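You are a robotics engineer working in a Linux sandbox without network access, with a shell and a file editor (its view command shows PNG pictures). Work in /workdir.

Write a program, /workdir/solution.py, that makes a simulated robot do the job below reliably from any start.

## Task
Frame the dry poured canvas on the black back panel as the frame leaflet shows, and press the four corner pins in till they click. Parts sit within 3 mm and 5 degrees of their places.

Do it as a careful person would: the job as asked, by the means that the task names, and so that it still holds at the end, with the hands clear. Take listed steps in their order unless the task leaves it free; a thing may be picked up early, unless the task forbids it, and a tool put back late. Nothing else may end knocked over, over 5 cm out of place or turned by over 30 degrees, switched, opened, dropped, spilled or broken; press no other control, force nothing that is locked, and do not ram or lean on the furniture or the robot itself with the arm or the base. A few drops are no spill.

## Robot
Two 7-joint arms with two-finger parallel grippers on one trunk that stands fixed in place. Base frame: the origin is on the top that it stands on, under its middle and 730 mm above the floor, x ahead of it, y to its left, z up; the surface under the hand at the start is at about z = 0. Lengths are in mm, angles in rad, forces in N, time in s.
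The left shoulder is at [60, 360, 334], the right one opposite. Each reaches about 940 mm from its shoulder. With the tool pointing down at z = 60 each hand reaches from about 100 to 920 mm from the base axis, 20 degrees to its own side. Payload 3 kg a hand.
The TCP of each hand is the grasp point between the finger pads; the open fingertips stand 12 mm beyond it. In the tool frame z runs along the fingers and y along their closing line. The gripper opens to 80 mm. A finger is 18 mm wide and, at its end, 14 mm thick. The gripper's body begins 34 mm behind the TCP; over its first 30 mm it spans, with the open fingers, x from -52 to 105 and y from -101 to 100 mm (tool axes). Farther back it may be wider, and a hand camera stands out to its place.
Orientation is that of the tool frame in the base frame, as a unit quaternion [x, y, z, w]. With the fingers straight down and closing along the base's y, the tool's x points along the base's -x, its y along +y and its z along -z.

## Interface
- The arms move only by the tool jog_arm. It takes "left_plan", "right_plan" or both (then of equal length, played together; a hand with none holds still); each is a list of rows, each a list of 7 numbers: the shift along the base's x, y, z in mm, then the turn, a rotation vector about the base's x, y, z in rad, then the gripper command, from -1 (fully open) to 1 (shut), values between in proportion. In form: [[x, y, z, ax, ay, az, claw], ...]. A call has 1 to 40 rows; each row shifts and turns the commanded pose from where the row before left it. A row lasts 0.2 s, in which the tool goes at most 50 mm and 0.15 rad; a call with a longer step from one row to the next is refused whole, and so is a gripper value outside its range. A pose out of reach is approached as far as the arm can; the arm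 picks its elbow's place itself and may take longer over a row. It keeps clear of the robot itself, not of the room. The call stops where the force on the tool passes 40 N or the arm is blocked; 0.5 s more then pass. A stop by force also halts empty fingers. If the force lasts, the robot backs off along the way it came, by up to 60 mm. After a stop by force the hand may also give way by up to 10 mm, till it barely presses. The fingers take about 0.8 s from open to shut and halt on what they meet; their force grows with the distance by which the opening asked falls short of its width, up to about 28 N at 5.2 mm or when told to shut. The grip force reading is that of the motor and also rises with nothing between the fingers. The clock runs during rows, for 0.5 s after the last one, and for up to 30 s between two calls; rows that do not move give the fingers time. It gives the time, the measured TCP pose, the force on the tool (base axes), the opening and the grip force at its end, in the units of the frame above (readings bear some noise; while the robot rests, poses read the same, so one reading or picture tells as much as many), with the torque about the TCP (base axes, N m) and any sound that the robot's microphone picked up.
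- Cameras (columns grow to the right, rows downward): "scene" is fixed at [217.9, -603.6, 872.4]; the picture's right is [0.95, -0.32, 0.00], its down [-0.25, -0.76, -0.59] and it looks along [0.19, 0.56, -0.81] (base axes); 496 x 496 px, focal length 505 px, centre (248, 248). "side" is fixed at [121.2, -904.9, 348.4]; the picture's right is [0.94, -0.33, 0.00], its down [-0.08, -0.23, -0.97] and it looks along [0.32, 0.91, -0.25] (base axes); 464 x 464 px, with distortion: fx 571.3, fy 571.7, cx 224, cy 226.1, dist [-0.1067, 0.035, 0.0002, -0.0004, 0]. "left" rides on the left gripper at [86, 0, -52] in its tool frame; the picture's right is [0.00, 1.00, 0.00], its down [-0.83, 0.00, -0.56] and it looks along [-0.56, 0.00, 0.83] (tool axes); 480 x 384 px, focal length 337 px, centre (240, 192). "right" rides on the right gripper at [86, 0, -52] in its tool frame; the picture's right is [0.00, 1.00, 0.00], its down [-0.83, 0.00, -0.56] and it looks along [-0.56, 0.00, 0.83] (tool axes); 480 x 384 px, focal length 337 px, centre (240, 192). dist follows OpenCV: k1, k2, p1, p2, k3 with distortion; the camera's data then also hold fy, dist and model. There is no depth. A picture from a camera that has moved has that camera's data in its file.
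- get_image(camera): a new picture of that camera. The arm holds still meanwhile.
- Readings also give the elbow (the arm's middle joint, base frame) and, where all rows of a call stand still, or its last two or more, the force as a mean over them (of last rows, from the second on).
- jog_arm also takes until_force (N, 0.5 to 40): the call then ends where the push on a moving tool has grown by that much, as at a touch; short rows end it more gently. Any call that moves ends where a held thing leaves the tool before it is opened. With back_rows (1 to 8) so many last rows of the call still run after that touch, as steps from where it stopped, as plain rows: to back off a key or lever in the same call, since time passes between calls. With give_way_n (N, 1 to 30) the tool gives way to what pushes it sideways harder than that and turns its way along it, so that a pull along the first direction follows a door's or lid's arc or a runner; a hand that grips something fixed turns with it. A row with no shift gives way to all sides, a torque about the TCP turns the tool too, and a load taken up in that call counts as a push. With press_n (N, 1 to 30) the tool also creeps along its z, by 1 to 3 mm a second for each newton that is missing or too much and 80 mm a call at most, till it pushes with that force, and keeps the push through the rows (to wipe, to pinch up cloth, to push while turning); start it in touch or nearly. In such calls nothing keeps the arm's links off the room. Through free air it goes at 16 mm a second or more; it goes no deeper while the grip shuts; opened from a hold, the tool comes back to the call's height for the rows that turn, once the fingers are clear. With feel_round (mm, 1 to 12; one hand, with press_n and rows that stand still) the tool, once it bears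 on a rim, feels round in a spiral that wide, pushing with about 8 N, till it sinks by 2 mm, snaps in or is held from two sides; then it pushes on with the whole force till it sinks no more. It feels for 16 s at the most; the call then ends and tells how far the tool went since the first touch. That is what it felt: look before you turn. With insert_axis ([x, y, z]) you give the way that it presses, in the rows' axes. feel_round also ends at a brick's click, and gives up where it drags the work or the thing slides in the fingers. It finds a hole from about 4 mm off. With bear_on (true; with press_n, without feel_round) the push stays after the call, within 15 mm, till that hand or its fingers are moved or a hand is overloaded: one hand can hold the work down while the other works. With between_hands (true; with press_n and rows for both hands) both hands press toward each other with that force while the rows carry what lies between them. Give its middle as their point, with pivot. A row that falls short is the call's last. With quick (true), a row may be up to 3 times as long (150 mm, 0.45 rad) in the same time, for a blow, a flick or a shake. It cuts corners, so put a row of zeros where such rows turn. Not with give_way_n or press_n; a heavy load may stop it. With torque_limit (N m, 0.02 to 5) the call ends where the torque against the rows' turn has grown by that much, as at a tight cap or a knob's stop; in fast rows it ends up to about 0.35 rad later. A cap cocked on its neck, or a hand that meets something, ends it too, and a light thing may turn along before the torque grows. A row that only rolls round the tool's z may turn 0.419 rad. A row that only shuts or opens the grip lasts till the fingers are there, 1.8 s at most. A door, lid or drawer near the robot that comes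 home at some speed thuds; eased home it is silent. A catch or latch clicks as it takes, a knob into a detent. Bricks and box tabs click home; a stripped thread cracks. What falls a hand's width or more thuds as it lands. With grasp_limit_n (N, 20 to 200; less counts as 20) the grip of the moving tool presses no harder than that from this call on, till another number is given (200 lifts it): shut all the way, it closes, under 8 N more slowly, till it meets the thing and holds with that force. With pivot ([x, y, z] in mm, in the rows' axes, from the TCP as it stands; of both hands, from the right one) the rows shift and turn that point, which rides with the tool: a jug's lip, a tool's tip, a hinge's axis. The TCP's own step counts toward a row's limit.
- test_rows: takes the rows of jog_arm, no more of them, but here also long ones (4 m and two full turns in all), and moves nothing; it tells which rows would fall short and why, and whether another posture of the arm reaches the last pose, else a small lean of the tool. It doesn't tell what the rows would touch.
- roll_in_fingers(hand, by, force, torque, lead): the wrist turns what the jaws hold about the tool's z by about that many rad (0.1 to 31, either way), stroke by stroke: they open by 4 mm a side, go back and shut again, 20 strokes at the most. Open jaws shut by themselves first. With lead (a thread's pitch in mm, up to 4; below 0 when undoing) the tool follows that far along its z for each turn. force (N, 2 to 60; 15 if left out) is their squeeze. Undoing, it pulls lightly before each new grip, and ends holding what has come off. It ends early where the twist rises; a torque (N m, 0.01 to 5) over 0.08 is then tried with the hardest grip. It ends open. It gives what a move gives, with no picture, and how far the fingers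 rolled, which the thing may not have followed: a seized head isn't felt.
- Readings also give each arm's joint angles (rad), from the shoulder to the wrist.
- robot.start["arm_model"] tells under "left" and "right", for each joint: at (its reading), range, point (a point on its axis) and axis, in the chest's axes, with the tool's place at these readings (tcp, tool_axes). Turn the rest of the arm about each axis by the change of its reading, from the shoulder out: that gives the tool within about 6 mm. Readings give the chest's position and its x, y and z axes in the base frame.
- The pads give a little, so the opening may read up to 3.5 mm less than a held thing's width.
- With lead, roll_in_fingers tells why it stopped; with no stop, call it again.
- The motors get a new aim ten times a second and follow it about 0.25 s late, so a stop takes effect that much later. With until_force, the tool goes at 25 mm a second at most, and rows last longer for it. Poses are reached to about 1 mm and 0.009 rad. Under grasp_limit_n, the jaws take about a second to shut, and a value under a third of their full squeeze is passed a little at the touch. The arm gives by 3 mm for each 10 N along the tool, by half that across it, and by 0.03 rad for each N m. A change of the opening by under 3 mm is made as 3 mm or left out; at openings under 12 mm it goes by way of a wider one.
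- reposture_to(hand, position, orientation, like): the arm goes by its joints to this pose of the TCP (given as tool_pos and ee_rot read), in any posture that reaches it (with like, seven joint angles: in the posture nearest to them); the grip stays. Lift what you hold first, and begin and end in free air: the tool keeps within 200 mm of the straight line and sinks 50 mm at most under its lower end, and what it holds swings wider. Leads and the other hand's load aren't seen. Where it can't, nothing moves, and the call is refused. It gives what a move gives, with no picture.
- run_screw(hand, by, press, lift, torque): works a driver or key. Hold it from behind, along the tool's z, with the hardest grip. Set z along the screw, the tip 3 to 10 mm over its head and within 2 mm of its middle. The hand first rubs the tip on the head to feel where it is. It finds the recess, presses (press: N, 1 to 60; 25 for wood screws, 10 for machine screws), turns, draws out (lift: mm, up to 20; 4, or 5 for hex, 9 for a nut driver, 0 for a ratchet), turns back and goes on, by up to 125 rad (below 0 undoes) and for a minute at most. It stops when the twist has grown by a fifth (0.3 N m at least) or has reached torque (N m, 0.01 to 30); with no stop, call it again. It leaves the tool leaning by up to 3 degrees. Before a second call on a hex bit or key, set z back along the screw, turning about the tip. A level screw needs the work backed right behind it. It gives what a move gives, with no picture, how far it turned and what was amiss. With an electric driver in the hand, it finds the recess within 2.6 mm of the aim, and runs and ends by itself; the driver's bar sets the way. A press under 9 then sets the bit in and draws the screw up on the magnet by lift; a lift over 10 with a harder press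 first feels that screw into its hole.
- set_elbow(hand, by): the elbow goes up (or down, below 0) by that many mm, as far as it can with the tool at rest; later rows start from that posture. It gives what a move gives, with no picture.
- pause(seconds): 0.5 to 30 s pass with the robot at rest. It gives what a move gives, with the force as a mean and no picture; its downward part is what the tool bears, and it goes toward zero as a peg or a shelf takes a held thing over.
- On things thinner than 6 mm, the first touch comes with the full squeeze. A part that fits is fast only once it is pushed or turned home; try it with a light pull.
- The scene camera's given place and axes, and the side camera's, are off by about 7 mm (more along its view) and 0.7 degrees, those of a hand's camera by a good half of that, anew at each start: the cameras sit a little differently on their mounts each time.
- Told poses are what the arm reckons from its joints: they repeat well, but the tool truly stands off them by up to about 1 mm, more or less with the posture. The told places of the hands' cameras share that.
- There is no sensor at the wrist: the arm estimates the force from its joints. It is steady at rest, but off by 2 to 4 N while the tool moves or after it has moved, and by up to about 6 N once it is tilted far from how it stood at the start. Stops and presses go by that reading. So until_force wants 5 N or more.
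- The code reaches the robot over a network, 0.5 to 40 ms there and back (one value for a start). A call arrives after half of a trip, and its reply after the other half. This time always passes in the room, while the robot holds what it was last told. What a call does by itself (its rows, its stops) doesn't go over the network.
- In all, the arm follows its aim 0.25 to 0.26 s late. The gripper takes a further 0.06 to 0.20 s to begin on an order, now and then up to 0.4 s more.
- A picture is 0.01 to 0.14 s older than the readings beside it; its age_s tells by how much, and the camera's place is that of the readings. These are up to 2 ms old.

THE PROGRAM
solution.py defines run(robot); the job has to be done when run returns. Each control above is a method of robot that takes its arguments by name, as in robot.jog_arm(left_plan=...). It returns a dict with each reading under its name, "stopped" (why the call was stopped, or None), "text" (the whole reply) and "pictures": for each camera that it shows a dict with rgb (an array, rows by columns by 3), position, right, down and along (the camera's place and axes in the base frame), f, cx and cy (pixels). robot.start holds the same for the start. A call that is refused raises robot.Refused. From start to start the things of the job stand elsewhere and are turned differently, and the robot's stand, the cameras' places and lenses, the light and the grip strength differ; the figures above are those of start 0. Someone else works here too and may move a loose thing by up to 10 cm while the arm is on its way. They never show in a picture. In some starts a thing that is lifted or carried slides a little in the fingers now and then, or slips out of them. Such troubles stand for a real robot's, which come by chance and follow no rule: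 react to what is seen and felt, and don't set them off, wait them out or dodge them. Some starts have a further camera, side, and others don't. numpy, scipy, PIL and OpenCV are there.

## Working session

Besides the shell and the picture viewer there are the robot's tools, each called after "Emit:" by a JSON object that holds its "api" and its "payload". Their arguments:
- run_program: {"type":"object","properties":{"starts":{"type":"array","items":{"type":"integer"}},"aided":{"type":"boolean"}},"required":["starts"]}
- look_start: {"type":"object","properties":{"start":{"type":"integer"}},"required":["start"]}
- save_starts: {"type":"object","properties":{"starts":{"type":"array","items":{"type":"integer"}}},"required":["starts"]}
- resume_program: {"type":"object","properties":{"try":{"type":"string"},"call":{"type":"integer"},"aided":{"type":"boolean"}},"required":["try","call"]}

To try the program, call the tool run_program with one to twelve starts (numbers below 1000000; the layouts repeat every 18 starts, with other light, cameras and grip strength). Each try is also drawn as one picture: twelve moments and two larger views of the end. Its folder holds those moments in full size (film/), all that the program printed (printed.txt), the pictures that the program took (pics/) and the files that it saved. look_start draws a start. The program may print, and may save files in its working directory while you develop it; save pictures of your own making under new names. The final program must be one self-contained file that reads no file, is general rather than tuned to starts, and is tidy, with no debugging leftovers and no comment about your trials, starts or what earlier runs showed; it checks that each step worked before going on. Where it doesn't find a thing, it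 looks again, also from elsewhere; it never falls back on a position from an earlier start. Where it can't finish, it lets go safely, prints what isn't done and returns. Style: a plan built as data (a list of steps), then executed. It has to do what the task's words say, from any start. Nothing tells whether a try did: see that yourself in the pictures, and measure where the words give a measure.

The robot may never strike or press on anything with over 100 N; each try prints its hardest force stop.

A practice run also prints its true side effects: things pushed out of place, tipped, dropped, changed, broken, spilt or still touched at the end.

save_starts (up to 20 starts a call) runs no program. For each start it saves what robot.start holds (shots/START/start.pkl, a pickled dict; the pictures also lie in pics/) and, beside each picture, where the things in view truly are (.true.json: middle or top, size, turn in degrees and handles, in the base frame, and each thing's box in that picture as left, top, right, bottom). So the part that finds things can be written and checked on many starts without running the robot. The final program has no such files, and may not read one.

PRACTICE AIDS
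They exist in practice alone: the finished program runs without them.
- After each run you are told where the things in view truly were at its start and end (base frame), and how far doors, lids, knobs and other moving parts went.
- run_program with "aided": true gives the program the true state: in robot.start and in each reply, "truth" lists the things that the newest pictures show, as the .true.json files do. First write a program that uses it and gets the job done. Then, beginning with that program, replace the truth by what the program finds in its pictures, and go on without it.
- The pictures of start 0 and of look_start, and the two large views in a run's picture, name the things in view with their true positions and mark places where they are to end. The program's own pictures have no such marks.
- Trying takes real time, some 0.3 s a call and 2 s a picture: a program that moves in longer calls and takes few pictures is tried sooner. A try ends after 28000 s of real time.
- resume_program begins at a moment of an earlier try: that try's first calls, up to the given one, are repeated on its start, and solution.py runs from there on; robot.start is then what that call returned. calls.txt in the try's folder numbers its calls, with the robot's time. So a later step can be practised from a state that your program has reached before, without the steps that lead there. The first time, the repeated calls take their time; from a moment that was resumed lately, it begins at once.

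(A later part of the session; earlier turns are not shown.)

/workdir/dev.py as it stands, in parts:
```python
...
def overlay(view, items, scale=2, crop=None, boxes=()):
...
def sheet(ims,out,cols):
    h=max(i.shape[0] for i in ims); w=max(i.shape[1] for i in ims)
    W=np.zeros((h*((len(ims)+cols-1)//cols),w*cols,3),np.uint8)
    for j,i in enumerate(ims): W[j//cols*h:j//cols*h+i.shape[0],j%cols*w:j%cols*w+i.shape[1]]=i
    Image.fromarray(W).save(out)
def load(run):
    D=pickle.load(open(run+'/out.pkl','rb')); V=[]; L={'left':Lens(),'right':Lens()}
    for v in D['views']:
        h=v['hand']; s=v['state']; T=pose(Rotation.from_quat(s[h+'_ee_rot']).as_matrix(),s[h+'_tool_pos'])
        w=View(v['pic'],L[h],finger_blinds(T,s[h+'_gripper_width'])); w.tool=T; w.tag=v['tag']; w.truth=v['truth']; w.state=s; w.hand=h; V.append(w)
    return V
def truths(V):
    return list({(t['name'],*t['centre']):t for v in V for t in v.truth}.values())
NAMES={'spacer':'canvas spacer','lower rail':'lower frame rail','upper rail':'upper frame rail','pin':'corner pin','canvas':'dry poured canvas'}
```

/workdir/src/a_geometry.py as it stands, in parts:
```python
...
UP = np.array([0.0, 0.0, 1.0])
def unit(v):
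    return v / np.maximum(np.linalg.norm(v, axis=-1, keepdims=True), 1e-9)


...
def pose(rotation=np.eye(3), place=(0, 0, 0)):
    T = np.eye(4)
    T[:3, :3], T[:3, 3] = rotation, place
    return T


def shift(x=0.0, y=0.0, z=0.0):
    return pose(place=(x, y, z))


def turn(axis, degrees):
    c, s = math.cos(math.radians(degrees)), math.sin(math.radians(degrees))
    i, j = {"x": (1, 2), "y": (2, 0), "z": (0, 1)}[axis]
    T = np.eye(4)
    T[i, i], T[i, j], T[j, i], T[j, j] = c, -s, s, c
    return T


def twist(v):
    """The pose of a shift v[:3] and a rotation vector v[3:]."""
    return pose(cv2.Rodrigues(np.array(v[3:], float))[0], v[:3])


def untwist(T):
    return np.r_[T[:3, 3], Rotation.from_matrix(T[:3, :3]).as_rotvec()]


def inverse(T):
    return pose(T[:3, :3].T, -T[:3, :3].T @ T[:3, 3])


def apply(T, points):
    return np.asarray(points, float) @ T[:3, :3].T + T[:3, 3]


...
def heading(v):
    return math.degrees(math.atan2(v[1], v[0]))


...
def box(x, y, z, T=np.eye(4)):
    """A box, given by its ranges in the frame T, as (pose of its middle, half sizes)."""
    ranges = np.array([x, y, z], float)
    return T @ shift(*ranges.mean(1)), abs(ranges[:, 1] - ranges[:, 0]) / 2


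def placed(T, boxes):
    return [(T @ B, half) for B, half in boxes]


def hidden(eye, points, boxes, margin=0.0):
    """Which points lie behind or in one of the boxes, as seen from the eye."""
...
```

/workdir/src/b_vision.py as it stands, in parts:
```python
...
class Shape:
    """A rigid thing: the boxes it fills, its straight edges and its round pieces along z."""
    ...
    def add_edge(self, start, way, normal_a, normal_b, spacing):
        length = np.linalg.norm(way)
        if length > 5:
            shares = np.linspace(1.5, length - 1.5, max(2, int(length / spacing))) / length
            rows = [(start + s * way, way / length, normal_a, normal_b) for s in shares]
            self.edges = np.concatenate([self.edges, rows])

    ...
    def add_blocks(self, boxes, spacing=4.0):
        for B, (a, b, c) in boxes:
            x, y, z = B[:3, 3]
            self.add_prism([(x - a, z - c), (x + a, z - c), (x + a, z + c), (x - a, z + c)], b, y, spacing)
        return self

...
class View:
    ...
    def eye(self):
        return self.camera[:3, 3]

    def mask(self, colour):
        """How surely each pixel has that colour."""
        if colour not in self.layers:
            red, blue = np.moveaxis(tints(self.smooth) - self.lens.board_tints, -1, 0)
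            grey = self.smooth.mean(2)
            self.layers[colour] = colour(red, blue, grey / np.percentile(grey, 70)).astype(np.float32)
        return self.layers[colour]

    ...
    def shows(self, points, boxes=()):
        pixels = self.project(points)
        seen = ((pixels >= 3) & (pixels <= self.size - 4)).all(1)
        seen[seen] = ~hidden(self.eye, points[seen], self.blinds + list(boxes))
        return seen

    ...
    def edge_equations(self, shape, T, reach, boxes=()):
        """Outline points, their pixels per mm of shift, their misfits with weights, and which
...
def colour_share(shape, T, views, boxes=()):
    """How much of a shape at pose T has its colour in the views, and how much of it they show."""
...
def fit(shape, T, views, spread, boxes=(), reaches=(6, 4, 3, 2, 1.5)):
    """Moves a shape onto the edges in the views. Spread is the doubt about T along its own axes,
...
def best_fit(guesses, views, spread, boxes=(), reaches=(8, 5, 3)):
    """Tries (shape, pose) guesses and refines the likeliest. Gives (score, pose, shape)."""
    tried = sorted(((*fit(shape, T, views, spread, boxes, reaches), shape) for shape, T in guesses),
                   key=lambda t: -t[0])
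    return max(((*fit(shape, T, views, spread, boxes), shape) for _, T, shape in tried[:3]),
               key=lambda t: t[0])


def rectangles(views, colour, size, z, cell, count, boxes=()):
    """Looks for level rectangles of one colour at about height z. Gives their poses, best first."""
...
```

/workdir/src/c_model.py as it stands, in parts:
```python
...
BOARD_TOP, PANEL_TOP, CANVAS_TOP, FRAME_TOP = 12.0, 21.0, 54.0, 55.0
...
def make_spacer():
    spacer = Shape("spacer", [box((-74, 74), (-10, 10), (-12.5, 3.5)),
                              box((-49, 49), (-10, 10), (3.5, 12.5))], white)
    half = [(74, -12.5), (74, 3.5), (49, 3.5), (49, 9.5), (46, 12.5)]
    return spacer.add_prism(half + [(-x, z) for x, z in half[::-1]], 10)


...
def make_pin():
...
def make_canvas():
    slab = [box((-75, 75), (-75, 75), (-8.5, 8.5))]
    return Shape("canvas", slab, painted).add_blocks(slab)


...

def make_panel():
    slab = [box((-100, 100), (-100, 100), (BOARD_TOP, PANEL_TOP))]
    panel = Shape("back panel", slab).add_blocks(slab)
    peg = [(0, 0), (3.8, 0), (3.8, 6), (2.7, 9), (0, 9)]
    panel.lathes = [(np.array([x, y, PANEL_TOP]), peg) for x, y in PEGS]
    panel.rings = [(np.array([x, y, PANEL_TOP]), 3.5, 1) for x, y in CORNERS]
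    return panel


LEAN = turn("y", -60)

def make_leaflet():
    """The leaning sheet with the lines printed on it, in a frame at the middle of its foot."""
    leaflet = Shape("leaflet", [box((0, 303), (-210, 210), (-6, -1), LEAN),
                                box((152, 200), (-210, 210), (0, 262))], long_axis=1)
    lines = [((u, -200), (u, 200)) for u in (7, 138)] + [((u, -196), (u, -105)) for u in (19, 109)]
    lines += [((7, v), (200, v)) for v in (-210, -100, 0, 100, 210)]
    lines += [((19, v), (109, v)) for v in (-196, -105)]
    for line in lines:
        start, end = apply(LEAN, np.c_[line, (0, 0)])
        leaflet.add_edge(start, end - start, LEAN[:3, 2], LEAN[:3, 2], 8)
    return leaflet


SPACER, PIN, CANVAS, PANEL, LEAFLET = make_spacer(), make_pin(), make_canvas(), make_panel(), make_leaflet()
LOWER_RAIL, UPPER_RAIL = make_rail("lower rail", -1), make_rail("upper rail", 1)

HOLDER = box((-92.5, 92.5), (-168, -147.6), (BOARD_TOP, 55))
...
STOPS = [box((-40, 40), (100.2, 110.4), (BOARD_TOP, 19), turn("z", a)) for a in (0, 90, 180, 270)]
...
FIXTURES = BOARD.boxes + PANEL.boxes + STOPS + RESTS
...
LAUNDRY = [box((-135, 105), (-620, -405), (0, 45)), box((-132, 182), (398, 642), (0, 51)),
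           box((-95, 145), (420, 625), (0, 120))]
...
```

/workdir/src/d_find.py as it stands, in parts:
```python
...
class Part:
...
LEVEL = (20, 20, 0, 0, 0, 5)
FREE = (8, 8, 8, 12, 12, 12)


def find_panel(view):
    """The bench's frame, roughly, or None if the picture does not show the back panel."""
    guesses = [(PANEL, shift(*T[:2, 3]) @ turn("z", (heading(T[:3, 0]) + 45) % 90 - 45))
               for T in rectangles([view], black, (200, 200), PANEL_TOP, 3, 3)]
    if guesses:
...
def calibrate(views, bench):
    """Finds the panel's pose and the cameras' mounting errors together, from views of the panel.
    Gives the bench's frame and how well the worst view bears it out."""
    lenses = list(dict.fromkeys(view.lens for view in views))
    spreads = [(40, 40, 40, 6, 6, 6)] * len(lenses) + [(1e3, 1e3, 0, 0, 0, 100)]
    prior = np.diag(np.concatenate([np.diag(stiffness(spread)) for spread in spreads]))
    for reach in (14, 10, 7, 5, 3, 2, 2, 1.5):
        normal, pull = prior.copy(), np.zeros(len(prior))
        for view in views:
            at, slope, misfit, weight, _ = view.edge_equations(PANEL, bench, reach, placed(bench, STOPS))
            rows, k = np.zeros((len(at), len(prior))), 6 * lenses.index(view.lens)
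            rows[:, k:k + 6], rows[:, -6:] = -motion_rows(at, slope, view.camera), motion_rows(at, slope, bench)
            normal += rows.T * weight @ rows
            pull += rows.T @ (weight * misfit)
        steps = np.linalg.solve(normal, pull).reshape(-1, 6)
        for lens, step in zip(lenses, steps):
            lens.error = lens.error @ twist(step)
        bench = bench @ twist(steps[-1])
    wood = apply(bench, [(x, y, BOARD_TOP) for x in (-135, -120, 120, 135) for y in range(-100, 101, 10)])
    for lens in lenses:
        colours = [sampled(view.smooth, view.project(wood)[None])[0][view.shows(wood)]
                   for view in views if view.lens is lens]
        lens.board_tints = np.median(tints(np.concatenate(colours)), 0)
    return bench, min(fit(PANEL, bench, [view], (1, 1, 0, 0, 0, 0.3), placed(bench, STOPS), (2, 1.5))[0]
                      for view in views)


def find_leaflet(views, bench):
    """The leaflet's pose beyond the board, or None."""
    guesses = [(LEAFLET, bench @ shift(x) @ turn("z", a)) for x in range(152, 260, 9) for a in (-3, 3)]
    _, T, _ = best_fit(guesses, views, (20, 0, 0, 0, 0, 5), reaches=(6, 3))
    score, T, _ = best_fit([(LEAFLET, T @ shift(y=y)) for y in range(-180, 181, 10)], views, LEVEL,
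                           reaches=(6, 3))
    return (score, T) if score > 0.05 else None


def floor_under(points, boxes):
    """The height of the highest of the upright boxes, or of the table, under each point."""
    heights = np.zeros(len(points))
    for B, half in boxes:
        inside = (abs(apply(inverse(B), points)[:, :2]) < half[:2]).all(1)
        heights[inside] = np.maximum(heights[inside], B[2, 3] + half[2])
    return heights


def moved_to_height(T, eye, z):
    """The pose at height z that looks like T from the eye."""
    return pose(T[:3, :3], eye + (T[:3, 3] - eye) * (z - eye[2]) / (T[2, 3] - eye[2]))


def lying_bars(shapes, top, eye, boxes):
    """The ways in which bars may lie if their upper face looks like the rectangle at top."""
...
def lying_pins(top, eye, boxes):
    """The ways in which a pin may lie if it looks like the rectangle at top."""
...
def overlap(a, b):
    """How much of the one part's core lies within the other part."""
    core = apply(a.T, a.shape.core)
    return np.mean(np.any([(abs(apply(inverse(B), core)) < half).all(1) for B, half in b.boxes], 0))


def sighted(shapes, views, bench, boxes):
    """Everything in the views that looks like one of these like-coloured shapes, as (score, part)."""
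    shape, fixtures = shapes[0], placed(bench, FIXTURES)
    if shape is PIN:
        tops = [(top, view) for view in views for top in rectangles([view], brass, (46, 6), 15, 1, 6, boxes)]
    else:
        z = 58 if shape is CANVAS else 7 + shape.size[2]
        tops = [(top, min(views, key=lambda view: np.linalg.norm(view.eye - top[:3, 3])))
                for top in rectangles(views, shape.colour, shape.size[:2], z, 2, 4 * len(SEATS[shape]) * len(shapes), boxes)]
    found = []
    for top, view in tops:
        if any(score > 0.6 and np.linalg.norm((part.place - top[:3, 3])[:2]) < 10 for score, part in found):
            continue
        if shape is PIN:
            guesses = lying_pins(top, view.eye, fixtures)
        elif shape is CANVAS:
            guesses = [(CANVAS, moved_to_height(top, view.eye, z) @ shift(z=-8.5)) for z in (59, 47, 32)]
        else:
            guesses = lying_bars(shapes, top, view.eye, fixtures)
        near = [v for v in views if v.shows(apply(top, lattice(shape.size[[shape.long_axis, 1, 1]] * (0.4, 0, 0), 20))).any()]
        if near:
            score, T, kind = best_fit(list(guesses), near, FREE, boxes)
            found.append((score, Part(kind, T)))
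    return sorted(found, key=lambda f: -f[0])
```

View /workdir/v/a.png

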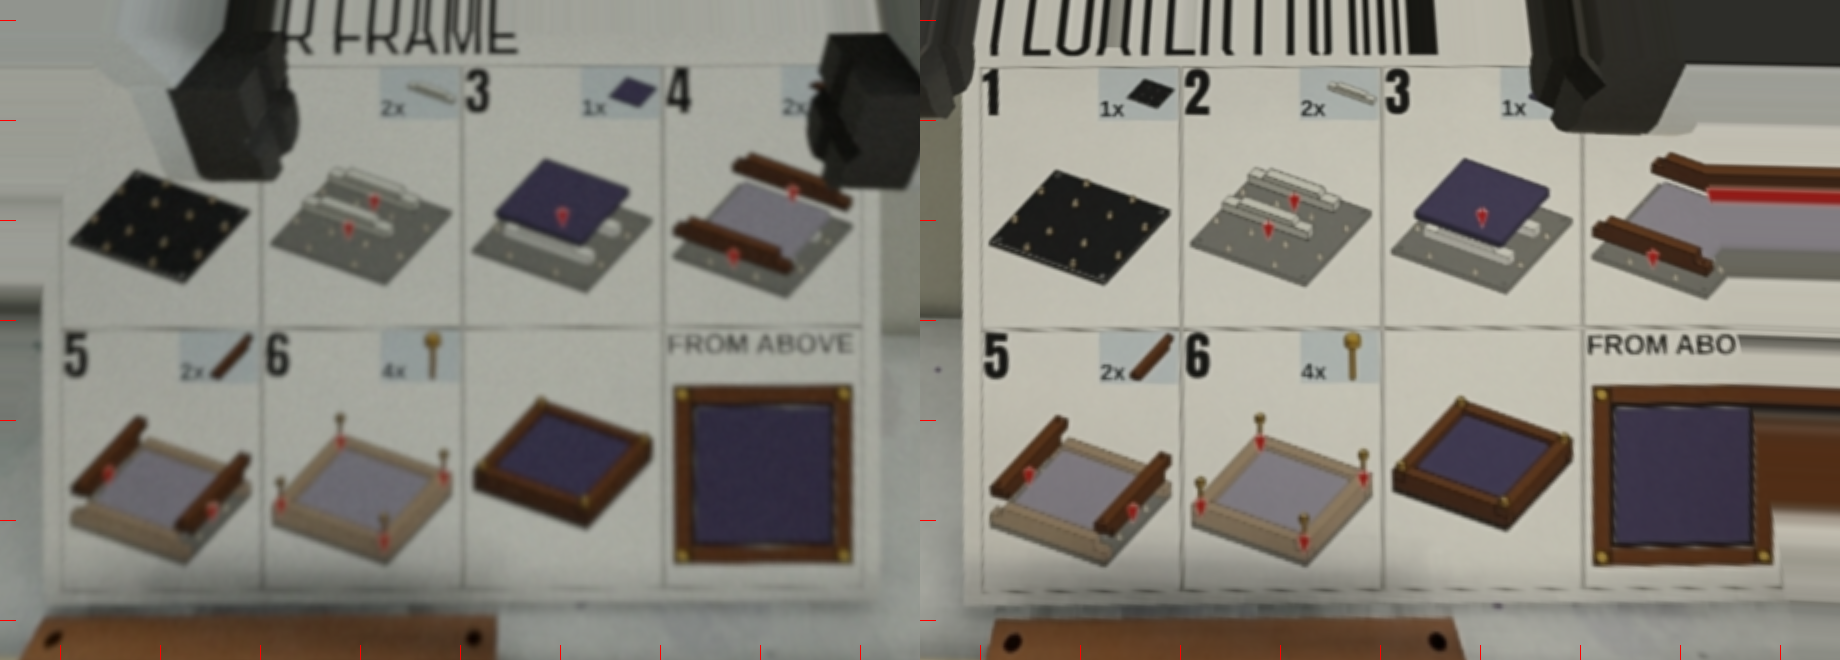

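```bash
cd /workdir && python3 - <<'EOF'
s=open('src/c_model.py').read()
a=s.index('def make_leaflet'); b=s.index('SPACER, PIN, CANVAS')
s=s[:a]+'''def make_leaflet():
    """The leaning sheet with its three darkest drawings, in a frame at the middle of its foot."""
    leaflet = Shape("leaflet", [box((6, 308), (-210, 210), (-6, -0.5), LEAN),
                                box((152, 200), (-210, 210), (0, 265))], black, long_axis=1)
    drawings = [[(28, -196.5), (117.5, -196.5), (117.5, -106.5), (28, -106.5)],
                [(189.5, 195), (225, 161.5), (204, 105), (168, 138)],
                [(76.5, -7), (110, -41), (91, -96), (81, -96), (46, -62.5), (67, -7)]]
    drawings = [apply(LEAN, np.c_[corners, np.zeros(len(corners))]) for corners in drawings]
    for corners in drawings:
        for start, end in zip(corners, np.roll(corners, -1, 0)):
            leaflet.add_edge(start, end - start, LEAN[:3, 2], LEAN[:3, 2], 5)
    leaflet.core = np.concatenate([c + share * (c.mean(0) - c) for c in drawings for share in (0.15, 0.6)])
    return leaflet


'''+s[b:]
open('src/c_model.py','w').write(s)
s=open('src/d_find.py').read()
a=s.index('def find_leaflet'); b=s.index('def floor_under')
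s=s[:a]+'''def find_leaflet(views, bench):
    """The leaflet's pose beyond the board, or None."""
    guesses = sorted((bench @ shift(x, y) for x in range(145, 260, 6) for y in range(-160, 161, 7)),
                     key=lambda T: -math.prod(colour_share(LEAFLET, T, views)))
    score, T, _ = best_fit([(LEAFLET, T) for T in guesses[:8]], views, LEVEL)
    return T if score > 0.4 else None


'''+s[b:]
open('src/d_find.py','w').write(s)
EOF
cat > /tmp/t3.py <<'EOF'
exec(open('/workdir/dev.py').read())
V=load('runs/016_start198'); Tr=truths(V)
B,q=calibrate([v for v in V if v.tag=='cal'],find_panel(V[0]))
tl=[t for t in Tr if 'leaflet' in t['name']][0]
W=[v for v in V if v.tag=='leaflet']
for w in (W,W[:1],W[1:]):
    t=time.time(); L2=find_leaflet(w,B); print(apply(inverse(L2),tl['centre']),heading(L2[:3,0]),fit(LEAFLET,L2,w,LEVEL)[0],time.time()-t)
for run in sorted(glob.glob('runs/007_*')):
    V=load(run); Tr=truths(V); C=[v for v in V if v.tag=='cal']
    B0=find_panel(V[0]); B,q=calibrate(C,B0)
    t=[t for t in Tr if t['name'] in('back panel','framing board')][0]['centre']
    f=lambda T:untwist(T)*[1,1,1,57.3,57.3,57.3]
    tc=[t for t in Tr if 'poured' in t['name']][0]
    S=[v for v in V if v.tag=='survey']
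    sc,T=fit(CANVAS,shift(*tc['centre']),S,FREE,placed(B,FIXTURES))
    print(run[-3:],B0[:2,3]-t[:2],B[:2,3]-t[:2],'%.2f'%q,f(C[0].lens.error),f(C[-1].lens.error),'canvas %.2f'%sc,f(T)-[*tc['centre'],0,0,0],tc['size'])
EOF
python3 /tmp/t3.py
```

```text
[102.4  -0.5 133. ] 2.231250118467704 0.8711733828806224 1.245999813079834
[102.4  -0.4 133. ] 2.248804998874253 0.9152791099203585 0.6547379493713379
[102.7  -0.9 133. ] 2.160055242011256 0.7682001144360038 0.6772654056549072
180 [ 1.4 -0.3] [-0.5 -0.4] 0.70 [-3.1 -1.  -0.7  0.   0.4  0.1] [-2.7 -2.2 -5.8 -0.2  0.7 -0.5] canvas 0.78 [-0.7 -0.6 -3.1  2.3  1.5  0.1] [150.0, 150.0, 17.0]
181 [ 8.  -4.2] [ 2.9 -2.8] 0.10 [-1.8 -2.8  1.4  0.4  0.3 -0.2] [-0.   0.3  6.9 -0.3 -0.8  0.1] canvas 0.69 [ 2.3  1.3 -0.9  1.6  4.4  0.2] [150.0, 150.0, 17.0]
182 [-2.1  5.9] [-0.5  0.3] 0.34 [-5.5  1.7  4.2 -0.1  0.  -0.3] [-3.   1.2  1.7  1.1  0.8 -0.3] canvas 0.81 [-0.7 -1.2 -3.8  2.4  1.3  0.2] [150.0, 150.0, 17.0]
183 [-6.6 -0.8] [-0.4 -0.5] 0.78 [-0.3  4.1  3.5 -0.3  0.1  0.3] [-0.1 -1.5 -0.9 -0.3  0.1  0.6] canvas 0.83 [-0.2 -1.  -4.3  0.4  0.3 -0.2] [150.0, 150.0, 17.0]
184 [0.4 7.2] [-0.4  0.3] 0.83 [-0.5  1.3  3.8  0.2 -0.8  0.4] [-0.2  1.2 -2.1 -0.2 -0.  -0. ] canvas 0.73 [-0.3 -0.3 -2.7  2.   1.4 -0.1] [150.0, 150.0, 17.0]
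185 [-1.2  1.3] [0.2 0.5] 0.78 [-2.1  0.6  3.4 -0.1  0.2  0.1] [ 6.6  1.4 -1.7 -0.1 -0.5  0.2] canvas 0.73 [ 0.6  0.3 -2.7  1.9  1.4  0.1] [150.0, 150.0, 17.0]
188 [1.6 1.6] [-0.4  0.2] 0.75 [-1.7 -1.9  2.7  0.1  0.1 -0.4] [-0.2  3.2  2.5  0.1  0.3  0. ] canvas 0.73 [ 0.1 -0.1 -3.3  2.   1.   0.4] [150.0, 150.0, 17.0]
189 [4.2 1.7] [-0.2  1. ] 0.79 [ 0.8 -2.7  0.2  0.2 -0.1 -0.5] [ 3.2  1.  -3.2 -0.2 -0.  -0.2] canvas 0.76 [-0.1  0.9 -3.7  1.9  1.3  0.3] [150.0, 150.0, 17.0]
190 [-4.3 -2.5] [0.3 0.5] 0.75 [ 0.2  2.5 -3.8 -0.4  0.4 -0.3] [ 0.1  0.  -0.2 -0.  -0.1  0. ] canvas 0.74 [ 0.7  0.6 -4.   1.7  0.8  0.1] [150.0, 150.0, 17.0]
192 [2.3 1.6] [-0.2  0.3] 0.57 [ 1.5 -1.6 -6.8  0.1 -0.4 -0. ] [ 4.  -0.7 -0.7  0.3  0.5  0.2] canvas 0.82 [ 0.7 -0.4 -3.3  2.8  0.8  0.1] [150.0, 150.0, 17.0]
194 [-1.7 -0.6] [ 0.3 -0.4] 0.78 [ 0.9 -0.4  5.8 -0.4 -0.1 -0.1] [-1.9 -0.2 -4.8  0.1  0.1  0.3] canvas 0.74 [ 0.9 -0.5 -3.4  1.8  1.6  0.2] [150.0, 150.0, 17.0]
197 [-0.4  3. ] [1.1 0.6] 0.34 [-1.5  1.6 -3.4  0.  -0.1 -0.4] [ 2.7  4.1 -6.7  1.3 -1.  -0.2] canvas 0.83 [ 1.5  0.4 -4.4  0.9  0.3  0.2] [150.0, 150.0, 17.0]
```

```bash
cd /workdir && cat > /tmp/t3.py <<'EOF'
exec(open('/workdir/dev.py').read())
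ims=[]
for run in ('runs/007_start184','runs/007_start189'):
    V=load(run); Tr=truths(V); C=[v for v in V if v.tag=='cal']
    B,q=calibrate(C,find_panel(V[0]))
    S=[v for v in V if v.tag=='survey'][:3]
    T=B@shift(60,-280,50.5)
    ims+=[overlay(v,[(CANVAS,T)],scale=3,crop=(620,620),boxes=placed(B,FIXTURES)) for v in S]
sheet(ims,'v/a.png',3)
EOF
rm -f v/a.png; python3 /tmp/t3.py
```

```text
(no output)
```

View /workdir/v/a.png

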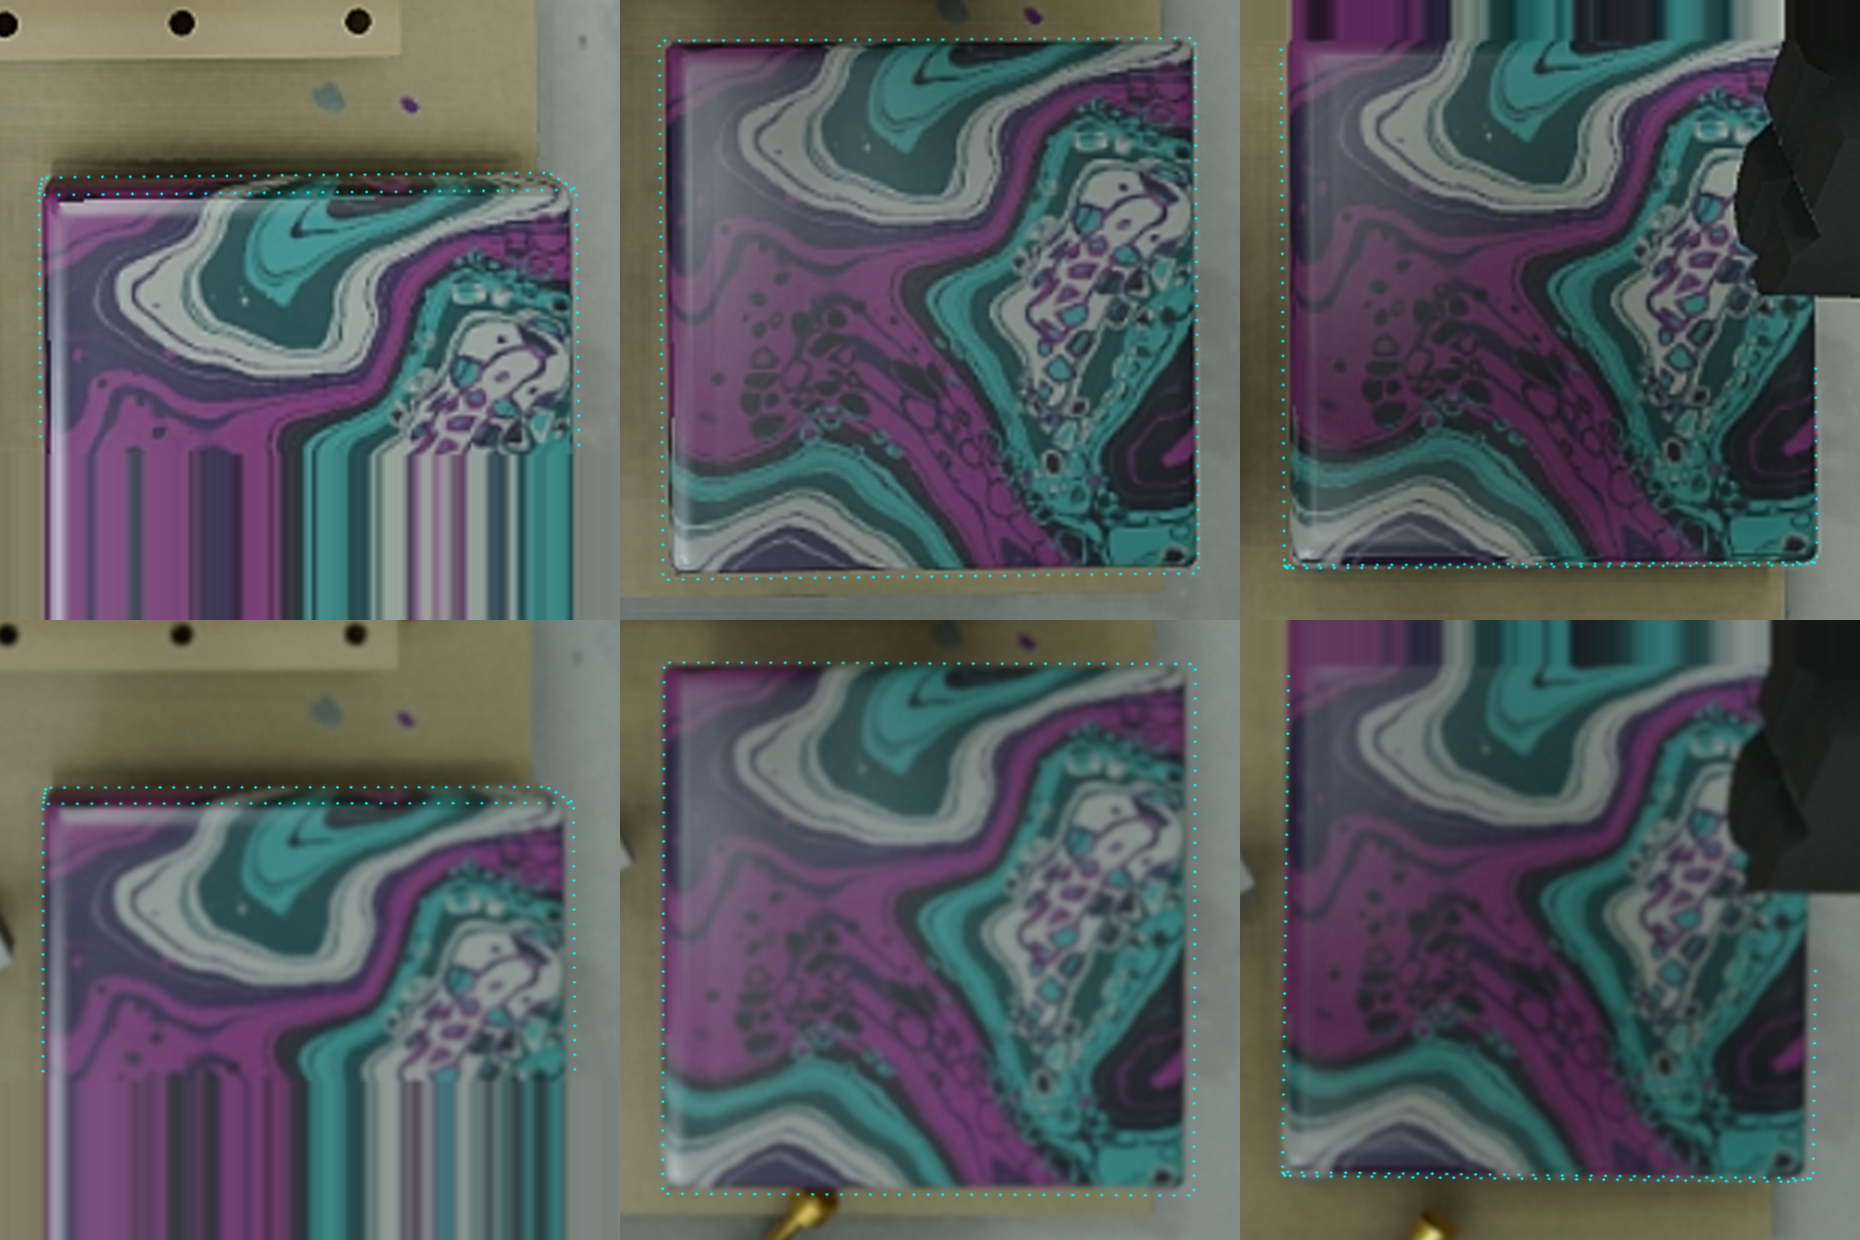

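```bash
cd /workdir && python3 - <<'EOF'
s=open('src/c_model.py').read()
s=s.replace('''    slab = [box((-75, 75), (-75, 75), (-8.5, 8.5))]
    return Shape("canvas", slab, painted).add_blocks(slab)
''','''    """The canvas, whose rounded edges make it look a little smaller than it is."""
    canvas = Shape("canvas", [box((-75, 75), (-75, 75), (-8.5, 8.5))], painted, rounding=3.2)
    return canvas.add_blocks([box((-74.7, 74.7), (-74.7, 74.7), (-8, 5.7))])
''')
s=s.replace('''def make_panel():
    slab = [box((-100, 100), (-100, 100), (BOARD_TOP, PANEL_TOP))]
    panel = Shape("back panel", slab).add_blocks(slab)
''','''def make_slab():
    slab = [box((-100, 100), (-100, 100), (BOARD_TOP, PANEL_TOP))]
    return Shape("back panel", slab).add_blocks(slab)


def make_panel():
    panel = make_slab()
''')
s=s.replace('''SPACER, PIN, CANVAS, PANEL, LEAFLET = make_spacer(), make_pin(), make_canvas(), make_panel(), make_leaflet()
''','''SPACER, PIN, CANVAS, LEAFLET = make_spacer(), make_pin(), make_canvas(), make_leaflet()
SLAB, PANEL = make_slab(), make_panel()
''')
open('src/c_model.py','w').write(s)
s=open('src/d_find.py').read()
s=s.replace('''    for reach in (14, 10, 7, 5, 3, 2, 2, 1.5):
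        normal, pull = prior.copy(), np.zeros(len(prior))
        for view in views:
            at, slope, misfit, weight, _ = view.edge_equations(PANEL, bench, reach, placed(bench, STOPS))
''','''    for reach in (30, 24, 18, 14, 10, 7, 5, 4, 3, 2, 2, 1.5):
        normal, pull = prior * (reach / 2) ** 2, np.zeros(len(prior))
        for view in views:
            at, slope, misfit, weight, _ = view.edge_equations(
                SLAB if reach > 6 else PANEL, bench, reach, placed(bench, STOPS))
''')
open('src/d_find.py','w').write(s)
EOF
cat > /tmp/t3.py <<'EOF'
exec(open('/workdir/dev.py').read())
rng=np.random.default_rng(0)
for run in sorted(glob.glob('runs/007_*')):
    V=load(run); Tr=truths(V); C=[v for v in V if v.tag=='cal']
    B0=find_panel(V[0]); qs=[]
    for k in range(5):
        for v in C: v.lens.error=np.eye(4)
        B,q=calibrate(C,B0@twist(np.r_[rng.normal(0,6,2),0,0,0,rng.normal(0,.01)]) if k<4 else B0); qs.append(q)
    t=[t for t in Tr if t['name'] in('back panel','framing board')][0]['centre']
    f=lambda T:untwist(T)*[1,1,1,57.3,57.3,57.3]
    tc=[t for t in Tr if 'poured' in t['name']][0]
    S=[v for v in V if v.tag=='survey']
    sc,T=fit(CANVAS,shift(*tc['centre']),S,FREE,placed(B,FIXTURES))
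    print(run[-3:],B[:2,3]-t[:2],'%.2f'%heading(B[:3,0]),np.array(qs).round(2).tolist(),f(C[0].lens.error),f(C[-1].lens.error),'canvas %.2f'%sc,f(T)-[*tc['centre'],0,0,0])
EOF
python3 /tmp/t3.py
```

```text
180 [-0.5 -0.3] 0.34 [0.68, 0.68, 0.69, 0.68, 0.68] [-3.1 -1.  -0.7  0.   0.4  0.1] [-2.7 -2.2 -5.8 -0.2  0.7 -0.5] canvas 0.78 [-0.9 -0.1 -0.5  0.9  0.7  0.2]
181 [0.2 0.2] -0.28 [0.82, 0.82, 0.82, 0.82, 0.82] [ 1.9 -5.6  0.3  0.3  0.2  0. ] [-5.7 -0.9  6.5 -0.1 -0.3  0.3] canvas 0.75 [-0.4 -0.9 -1.6  1.3 -0.6  0.1]
182 [-0.5 -0.6] 0.01 [0.8, 0.8, 0.8, 0.8, 0.8] [-6.1  1.4  4.2 -0.2  0.  -0.2] [ 0.  -4.7  0.8  0.1 -0.  -0.1] canvas 0.81 [-0.2 -0.7 -1.2  1.2  0.7  0.3]
183 [-0.4 -0.5] -0.28 [0.78, 0.78, 0.78, 0.78, 0.78] [-0.3  4.1  3.5 -0.3  0.1  0.3] [-0.1 -1.5 -0.9 -0.3  0.1  0.6] canvas 0.88 [-0.4 -1.  -0.9  0.2  0.1 -0.2]
184 [-0.4  0.2] -0.29 [0.83, 0.83, 0.83, 0.83, 0.83] [-0.6  1.3  3.8  0.2 -0.8  0.4] [-0.2  1.2 -2.1 -0.2 -0.  -0. ] canvas 0.80 [-0.4  0.1 -0.6  0.5  0.4 -0.1]
185 [0.2 0.5] -0.15 [0.78, 0.78, 0.78, 0.78, 0.78] [-2.1  0.6  3.4 -0.1  0.2  0.1] [ 6.6  1.5 -1.7 -0.1 -0.5  0.2] canvas 0.82 [ 0.5  0.5 -0.8  0.7  0.3  0.1]
188 [-0.4  0.2] 0.46 [0.75, 0.75, 0.75, 0.75, 0.75] [-1.7 -1.9  2.7  0.1  0.1 -0.4] [-0.1  3.2  2.5  0.1  0.3  0. ] canvas 0.76 [-0.1 -0.   0.2  1.7  0.8  0.4]
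189 [-0.2  1. ] 0.08 [0.79, 0.79, 0.79, 0.79, 0.79] [ 0.8 -2.7  0.2  0.2 -0.1 -0.5] [ 3.2  1.  -3.2 -0.2 -0.  -0.2] canvas 0.81 [-0.3  1.1 -0.3  1.5  1.   0.4]
190 [0.4 0.4] -0.04 [0.74, 0.74, 0.74, 0.74, 0.74] [ 0.1  2.6 -3.8 -0.4  0.5 -0.4] [ 0.1  0.1 -0.2 -0.  -0.1 -0. ] canvas 0.84 [ 0.6  1.  -0.8  1.   0.5  0.1]
192 [-0.3  0.2] 0.06 [0.65, 0.65, 0.65, 0.65, 0.65] [ 1.4 -1.7 -6.8  0.  -0.4 -0. ] [ 4.8 -1.  -0.8  0.3  0.3  0.2] canvas 0.82 [ 0.6 -0.4  0.1  2.1  0.8  0.2]
194 [ 0.3 -0.4] -0.10 [0.76, 0.76, 0.76, 0.76, 0.76] [ 0.9 -0.3  5.8 -0.4 -0.1 -0.1] [-1.8 -0.2 -4.8  0.2  0.1  0.3] canvas 0.82 [ 0.7 -0.2 -1.   0.9  0.5  0.1]
197 [0.9 0.3] 0.23 [0.68, 0.68, 0.68, 0.68, 0.68] [-1.9  1.5 -3.5  0.  -0.  -0.4] [-1.4 -4.6 -9.2 -0.1 -0.1 -0.7] canvas 0.81 [ 1.4  0.4 -1.   0.7  0.1  0.3]
```

```bash
cd /workdir && python3 - <<'EOF'
s=open('src/d_find.py').read()
a=s.index('def sighted')
s=s[:a]+'''def settled(guesses, views, boxes):
    """The best fit of the guesses, also tried farther along its length, as (score, part)."""
    _, T, shape = best_fit(guesses, views, FREE, boxes)
    along = 0.5 * np.eye(3)[shape.long_axis] * math.sqrt(shape.size[shape.long_axis])
    guesses = [(shape, T @ shift(*k * along)) for k in range(-3, 4)]
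    if shape is PIN:
        guesses += [(PIN, T @ turn("y", 180))]
    score, T, _ = best_fit(guesses, views, FREE, boxes, (5, 3))
    return score, Part(shape, upright(shape, T))


def upright(shape, T):
    """The same pose of a pin, spun so that its y axis is level and its x axis points down."""
    if shape is not PIN or abs(T[2, 2]) > 0.999:
        return T
    across = unit(np.cross(UP, T[:3, 2]))
    return pose(np.c_[np.cross(across, T[:3, 2]), across, T[:3, 2]], T[:3, 3])


def sighted(shapes, count, views, bench, boxes, known=()):
    """Up to count things in the views that look like these like-coloured shapes and are not
    among the known parts, as (score, part) pairs, best first."""
    shape, fixtures = shapes[0], placed(bench, FIXTURES)
    if shape is PIN:
        ranked = [[(top, view) for top in rectangles([view], brass, (46, 6), 15, 1, count + 3, boxes)] for view in views]
        tops = [top for rank in itertools.zip_longest(*ranked) for top in rank if top]
    else:
        z = 58 if shape is CANVAS else 7 + shape.size[2]
        tops = [(top, min(views, key=lambda view: np.linalg.norm(view.eye - top[:3, 3])))
                for top in rectangles(views, shape.colour, shape.size[:2], z, 2, 2 * count + 6, boxes)]
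    found = []
    for top, view in tops:
        sure = [part for score, part in found if score > 0.68]
        if len(sure) >= count:
            break
        if (not within(apply(inverse(bench), top[:3, 3])[:2], SEARCHED)
                or hidden(view.eye, top[None, :3, 3], [b for part in [*sure, *known] for b in part.boxes], 3)[0]):
            continue
        if shape is PIN:
            guesses = lying_pins(top, view.eye, fixtures)
        elif shape is CANVAS:
            guesses = [(CANVAS, moved_to_height(top, view.eye, z) @ shift(z=-8.5)) for z in (59, 47, 32)]
        else:
            guesses = lying_bars(shapes, top, view.eye, fixtures)
        spine = apply(top, np.outer(np.linspace(-0.4, 0.4, 7), (shape.size[shape.long_axis], 0, 0)))
        near = sorted(views, key=lambda v: np.linalg.norm(v.eye - top[:3, 3]))
        near = [v for v in near if v.shows(spine).sum() > 2][:3]
        if near:
            found.append(settled(list(guesses), near, boxes))
    kept = []
    for score, part in sorted(found, key=lambda f: -f[0]):
        if score > 0.3 and not any(overlap(part, other) > 0.25 for other in [*known, *(p for _, p in kept)]):
            kept.append((score, part))
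    return kept[:count]
'''
s=s.replace('''FREE = (8, 8, 8, 12, 12, 12)
''','''FREE = (8, 8, 8, 12, 12, 12)
SEARCHED = np.array([(-310, 270), (-480, 480)])


def within(point, ranges):
    return ((ranges[:, 0] < point) & (point < ranges[:, 1])).all()
''')
open('src/d_find.py','w').write(s)
EOF
cat > /tmp/t1.py <<'EOF'
exec(open('/workdir/dev.py').read())
kinds={'S':([SPACER],2),'R':([LOWER_RAIL,UPPER_RAIL],4),'C':([CANVAS],1),'P':([PIN],4)}
for run in sorted(glob.glob('runs/007_*')+glob.glob('runs/016_*'))[int(sys.argv[1])::2]:
    V=load(run); Tr=truths(V)
    B,q=calibrate([v for v in V if v.tag=='cal'],find_panel(V[0]))
    tl=[t for t in Tr if 'leaflet' in t['name']][0]
    L=shift(*tl['centre'][:2])@turn('z',tl['yaw']+90)@shift(-102)
    S=[v for v in V if v.tag in('first','survey','leaflet')]
    boxes=placed(B,FIXTURES+LAUNDRY)+placed(L,LEAFLET.boxes)
    out=[]
    for k in 'CRSP':
        t0=time.time(); found=sighted(*kinds[k],S,B,boxes); names=[NAMES[s.name] for s in kinds[k][0]]
        T=[t for t in Tr if t['name'] in names]; used=set()
        for sc,p in found:
            j=min(range(len(T)),key=lambda j:np.linalg.norm(p.place-T[j]['centre'])); d=np.linalg.norm(p.place-T[j]['centre'])
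            ok=d<3 and T[j]['name']==NAMES[p.shape.name]
            out.append('%s%.2f%s'%(k,sc,('dup' if j in used else '/%.1f'%d) if ok else '!(%d)'%d))
            if d<12: used.add(j)
            boxes=boxes+p.boxes*(k!='P')
        out+= ['MISS%s'%(np.array(T[j]['centre'])-B[:3,3]) for j in range(len(T)) if j not in used]; out.append('%.0fs'%(time.time()-t0))
    print(run[-3:],' '.join(out))
EOF
export OMP_NUM_THREADS=1 OPENBLAS_NUM_THREADS=1; (python3 /tmp/t1.py 0 > /tmp/o0 2>&1 & python3 /tmp/t1.py 1 > /tmp/o1 2>&1; wait); sort /tmp/o0 /tmp/o1
```

```text
180 C0.86/1.6 4s R0.94/1.9 R0.94/1.2 R0.93/1.0 R0.87/0.9 11s S0.83/1.3 S0.68/1.3 6s P0.74!(3) P0.68/0.8 P0.65/1.3 P0.64!(3) 23s
181 C0.77/1.7 5s R0.85/2.0 R0.74/1.4 R0.66/1.9 R0.46!(4) 20s S0.76/1.1 S0.59!(628) MISS[ -60.2 -280.2   25. ] 9s P0.83!(4) P0.73!(43) P0.67!(51) P0.64!(13) MISS[-158.2   13.8   12. ] MISS[ 123.8 -136.2   17. ] MISS[  15.8 -182.2   17. ] 24s
182 C0.84/1.7 4s R0.94/1.4 R0.93/1.3 R0.91/1.2 R0.90/0.7 11s S0.86/1.9 S0.70/0.4 6s P0.87!(10) P0.71!(24) P0.69/1.3 P0.66/2.2 MISS[153.5 -97.4  13. ] 25s
183 C0.92/1.3 4s R0.93!(3) R0.89/1.1 R0.84/0.9 R0.77/0.8 11s S0.89/1.9 S0.83/1.5 5s P0.79/1.3 P0.75!(4) P0.74/1.4 P0.65/0.6 15s
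184 C0.90/1.0 3s R0.85/1.6 R0.84/1.6 R0.79/1.4 R0.75/1.2 13s S0.92/2.2 S0.86/1.4 7s P0.83/2.9 P0.77!(4) P0.73/1.8 P0.72/1.2 11s
185 C0.92/1.4 3s R0.88/0.5 R0.88/1.2 R0.86/1.9 R0.85/0.4 15s S0.81/1.6 S0.80/1.4 6s P0.86/1.7 P0.78!(23) P0.72/2.5 P0.67!(4) MISS[124.8  34.5  21. ] 14s
188 C0.85/0.5 4s R0.84/1.1 R0.83/0.5 R0.74/2.5 R0.72/0.5 10s S0.84!(3) S0.75/1.5 6s P0.78!(3) P0.74/1.2 MISS[-149.6  128.8   13. ] MISS[-156.6  -75.2   12. ] 12s
189 C0.81/1.2 4s R0.94/1.5 R0.93/1.9 R0.92/1.4 R0.86/1.0 9s S0.78/1.2 S0.76/1.2 5s P0.75/1.2 P0.72!(3) P0.71/2.1 P0.71/2.9 15s
190 C0.80/1.6 4s R0.92/1.9 R0.89/1.3 R0.89/1.6 R0.87/1.4 11s S0.86/1.6 S0.85/1.5 7s P0.79/1.5 P0.78/1.4 P0.71/2.1 P0.58!(3) 19s
192 C0.84/0.7 4s R0.92/0.5 R0.92/0.7 R0.89/1.4 R0.85/0.7 11s S0.87/2.7 S0.86/1.9 7s P0.90/0.5 P0.89!(4) P0.88/2.0 P0.82/0.2 14s
194 C0.79/1.2 4s R0.94/1.9 R0.94/1.0 R0.89/1.4 R0.71/1.8 10s S0.87/0.9 S0.84/1.2 6s P0.77!(3) P0.73/1.1 P0.72!(5) P0.68!(8) 14s
197 C0.93/1.8 4s R0.84/2.1 R0.80/2.3 R0.79/1.7 R0.77/1.6 12s S0.86/2.0 S0.82/2.0 6s P0.85/1.6 P0.85/1.2 P0.80/0.9 P0.74!(8) 13s
198 C0.77/0.9 4s R0.88/0.6 R0.87/0.7 R0.86/0.6 R0.82/0.6 15s S0.79/0.9 S0.77/0.6 7s P0.72/0.8 P0.69!(3) P0.66!(6) P0.66/1.5 33s
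```

```bash
cd /workdir && cat > /tmp/t4.py <<'EOF'
exec(open('/workdir/dev.py').read())
ims=[]
for run,idx in (('runs/007_start181',(0,1,2,4)),('runs/007_start188',(0,1,4,5))):
    V=load(run); Tr=truths(V)
    B,q=calibrate([v for v in V if v.tag=='cal'],find_panel(V[0]))
    S=[v for v in V if v.tag in('first','survey')]
    S=[S[i] for i in idx]
    ims+=[v.rgb.astype(np.uint8)[::-1,::-1] for v in S]+[(np.dstack([v.mask(brass),v.mask(white)*.6,v.mask(brown)])*255).astype(np.uint8)[::-1,::-1] for v in S]
sheet(ims,'v/a.png',4)
EOF
rm -f v/a.png; python3 /tmp/t4.py
```

```text
(no output)
```

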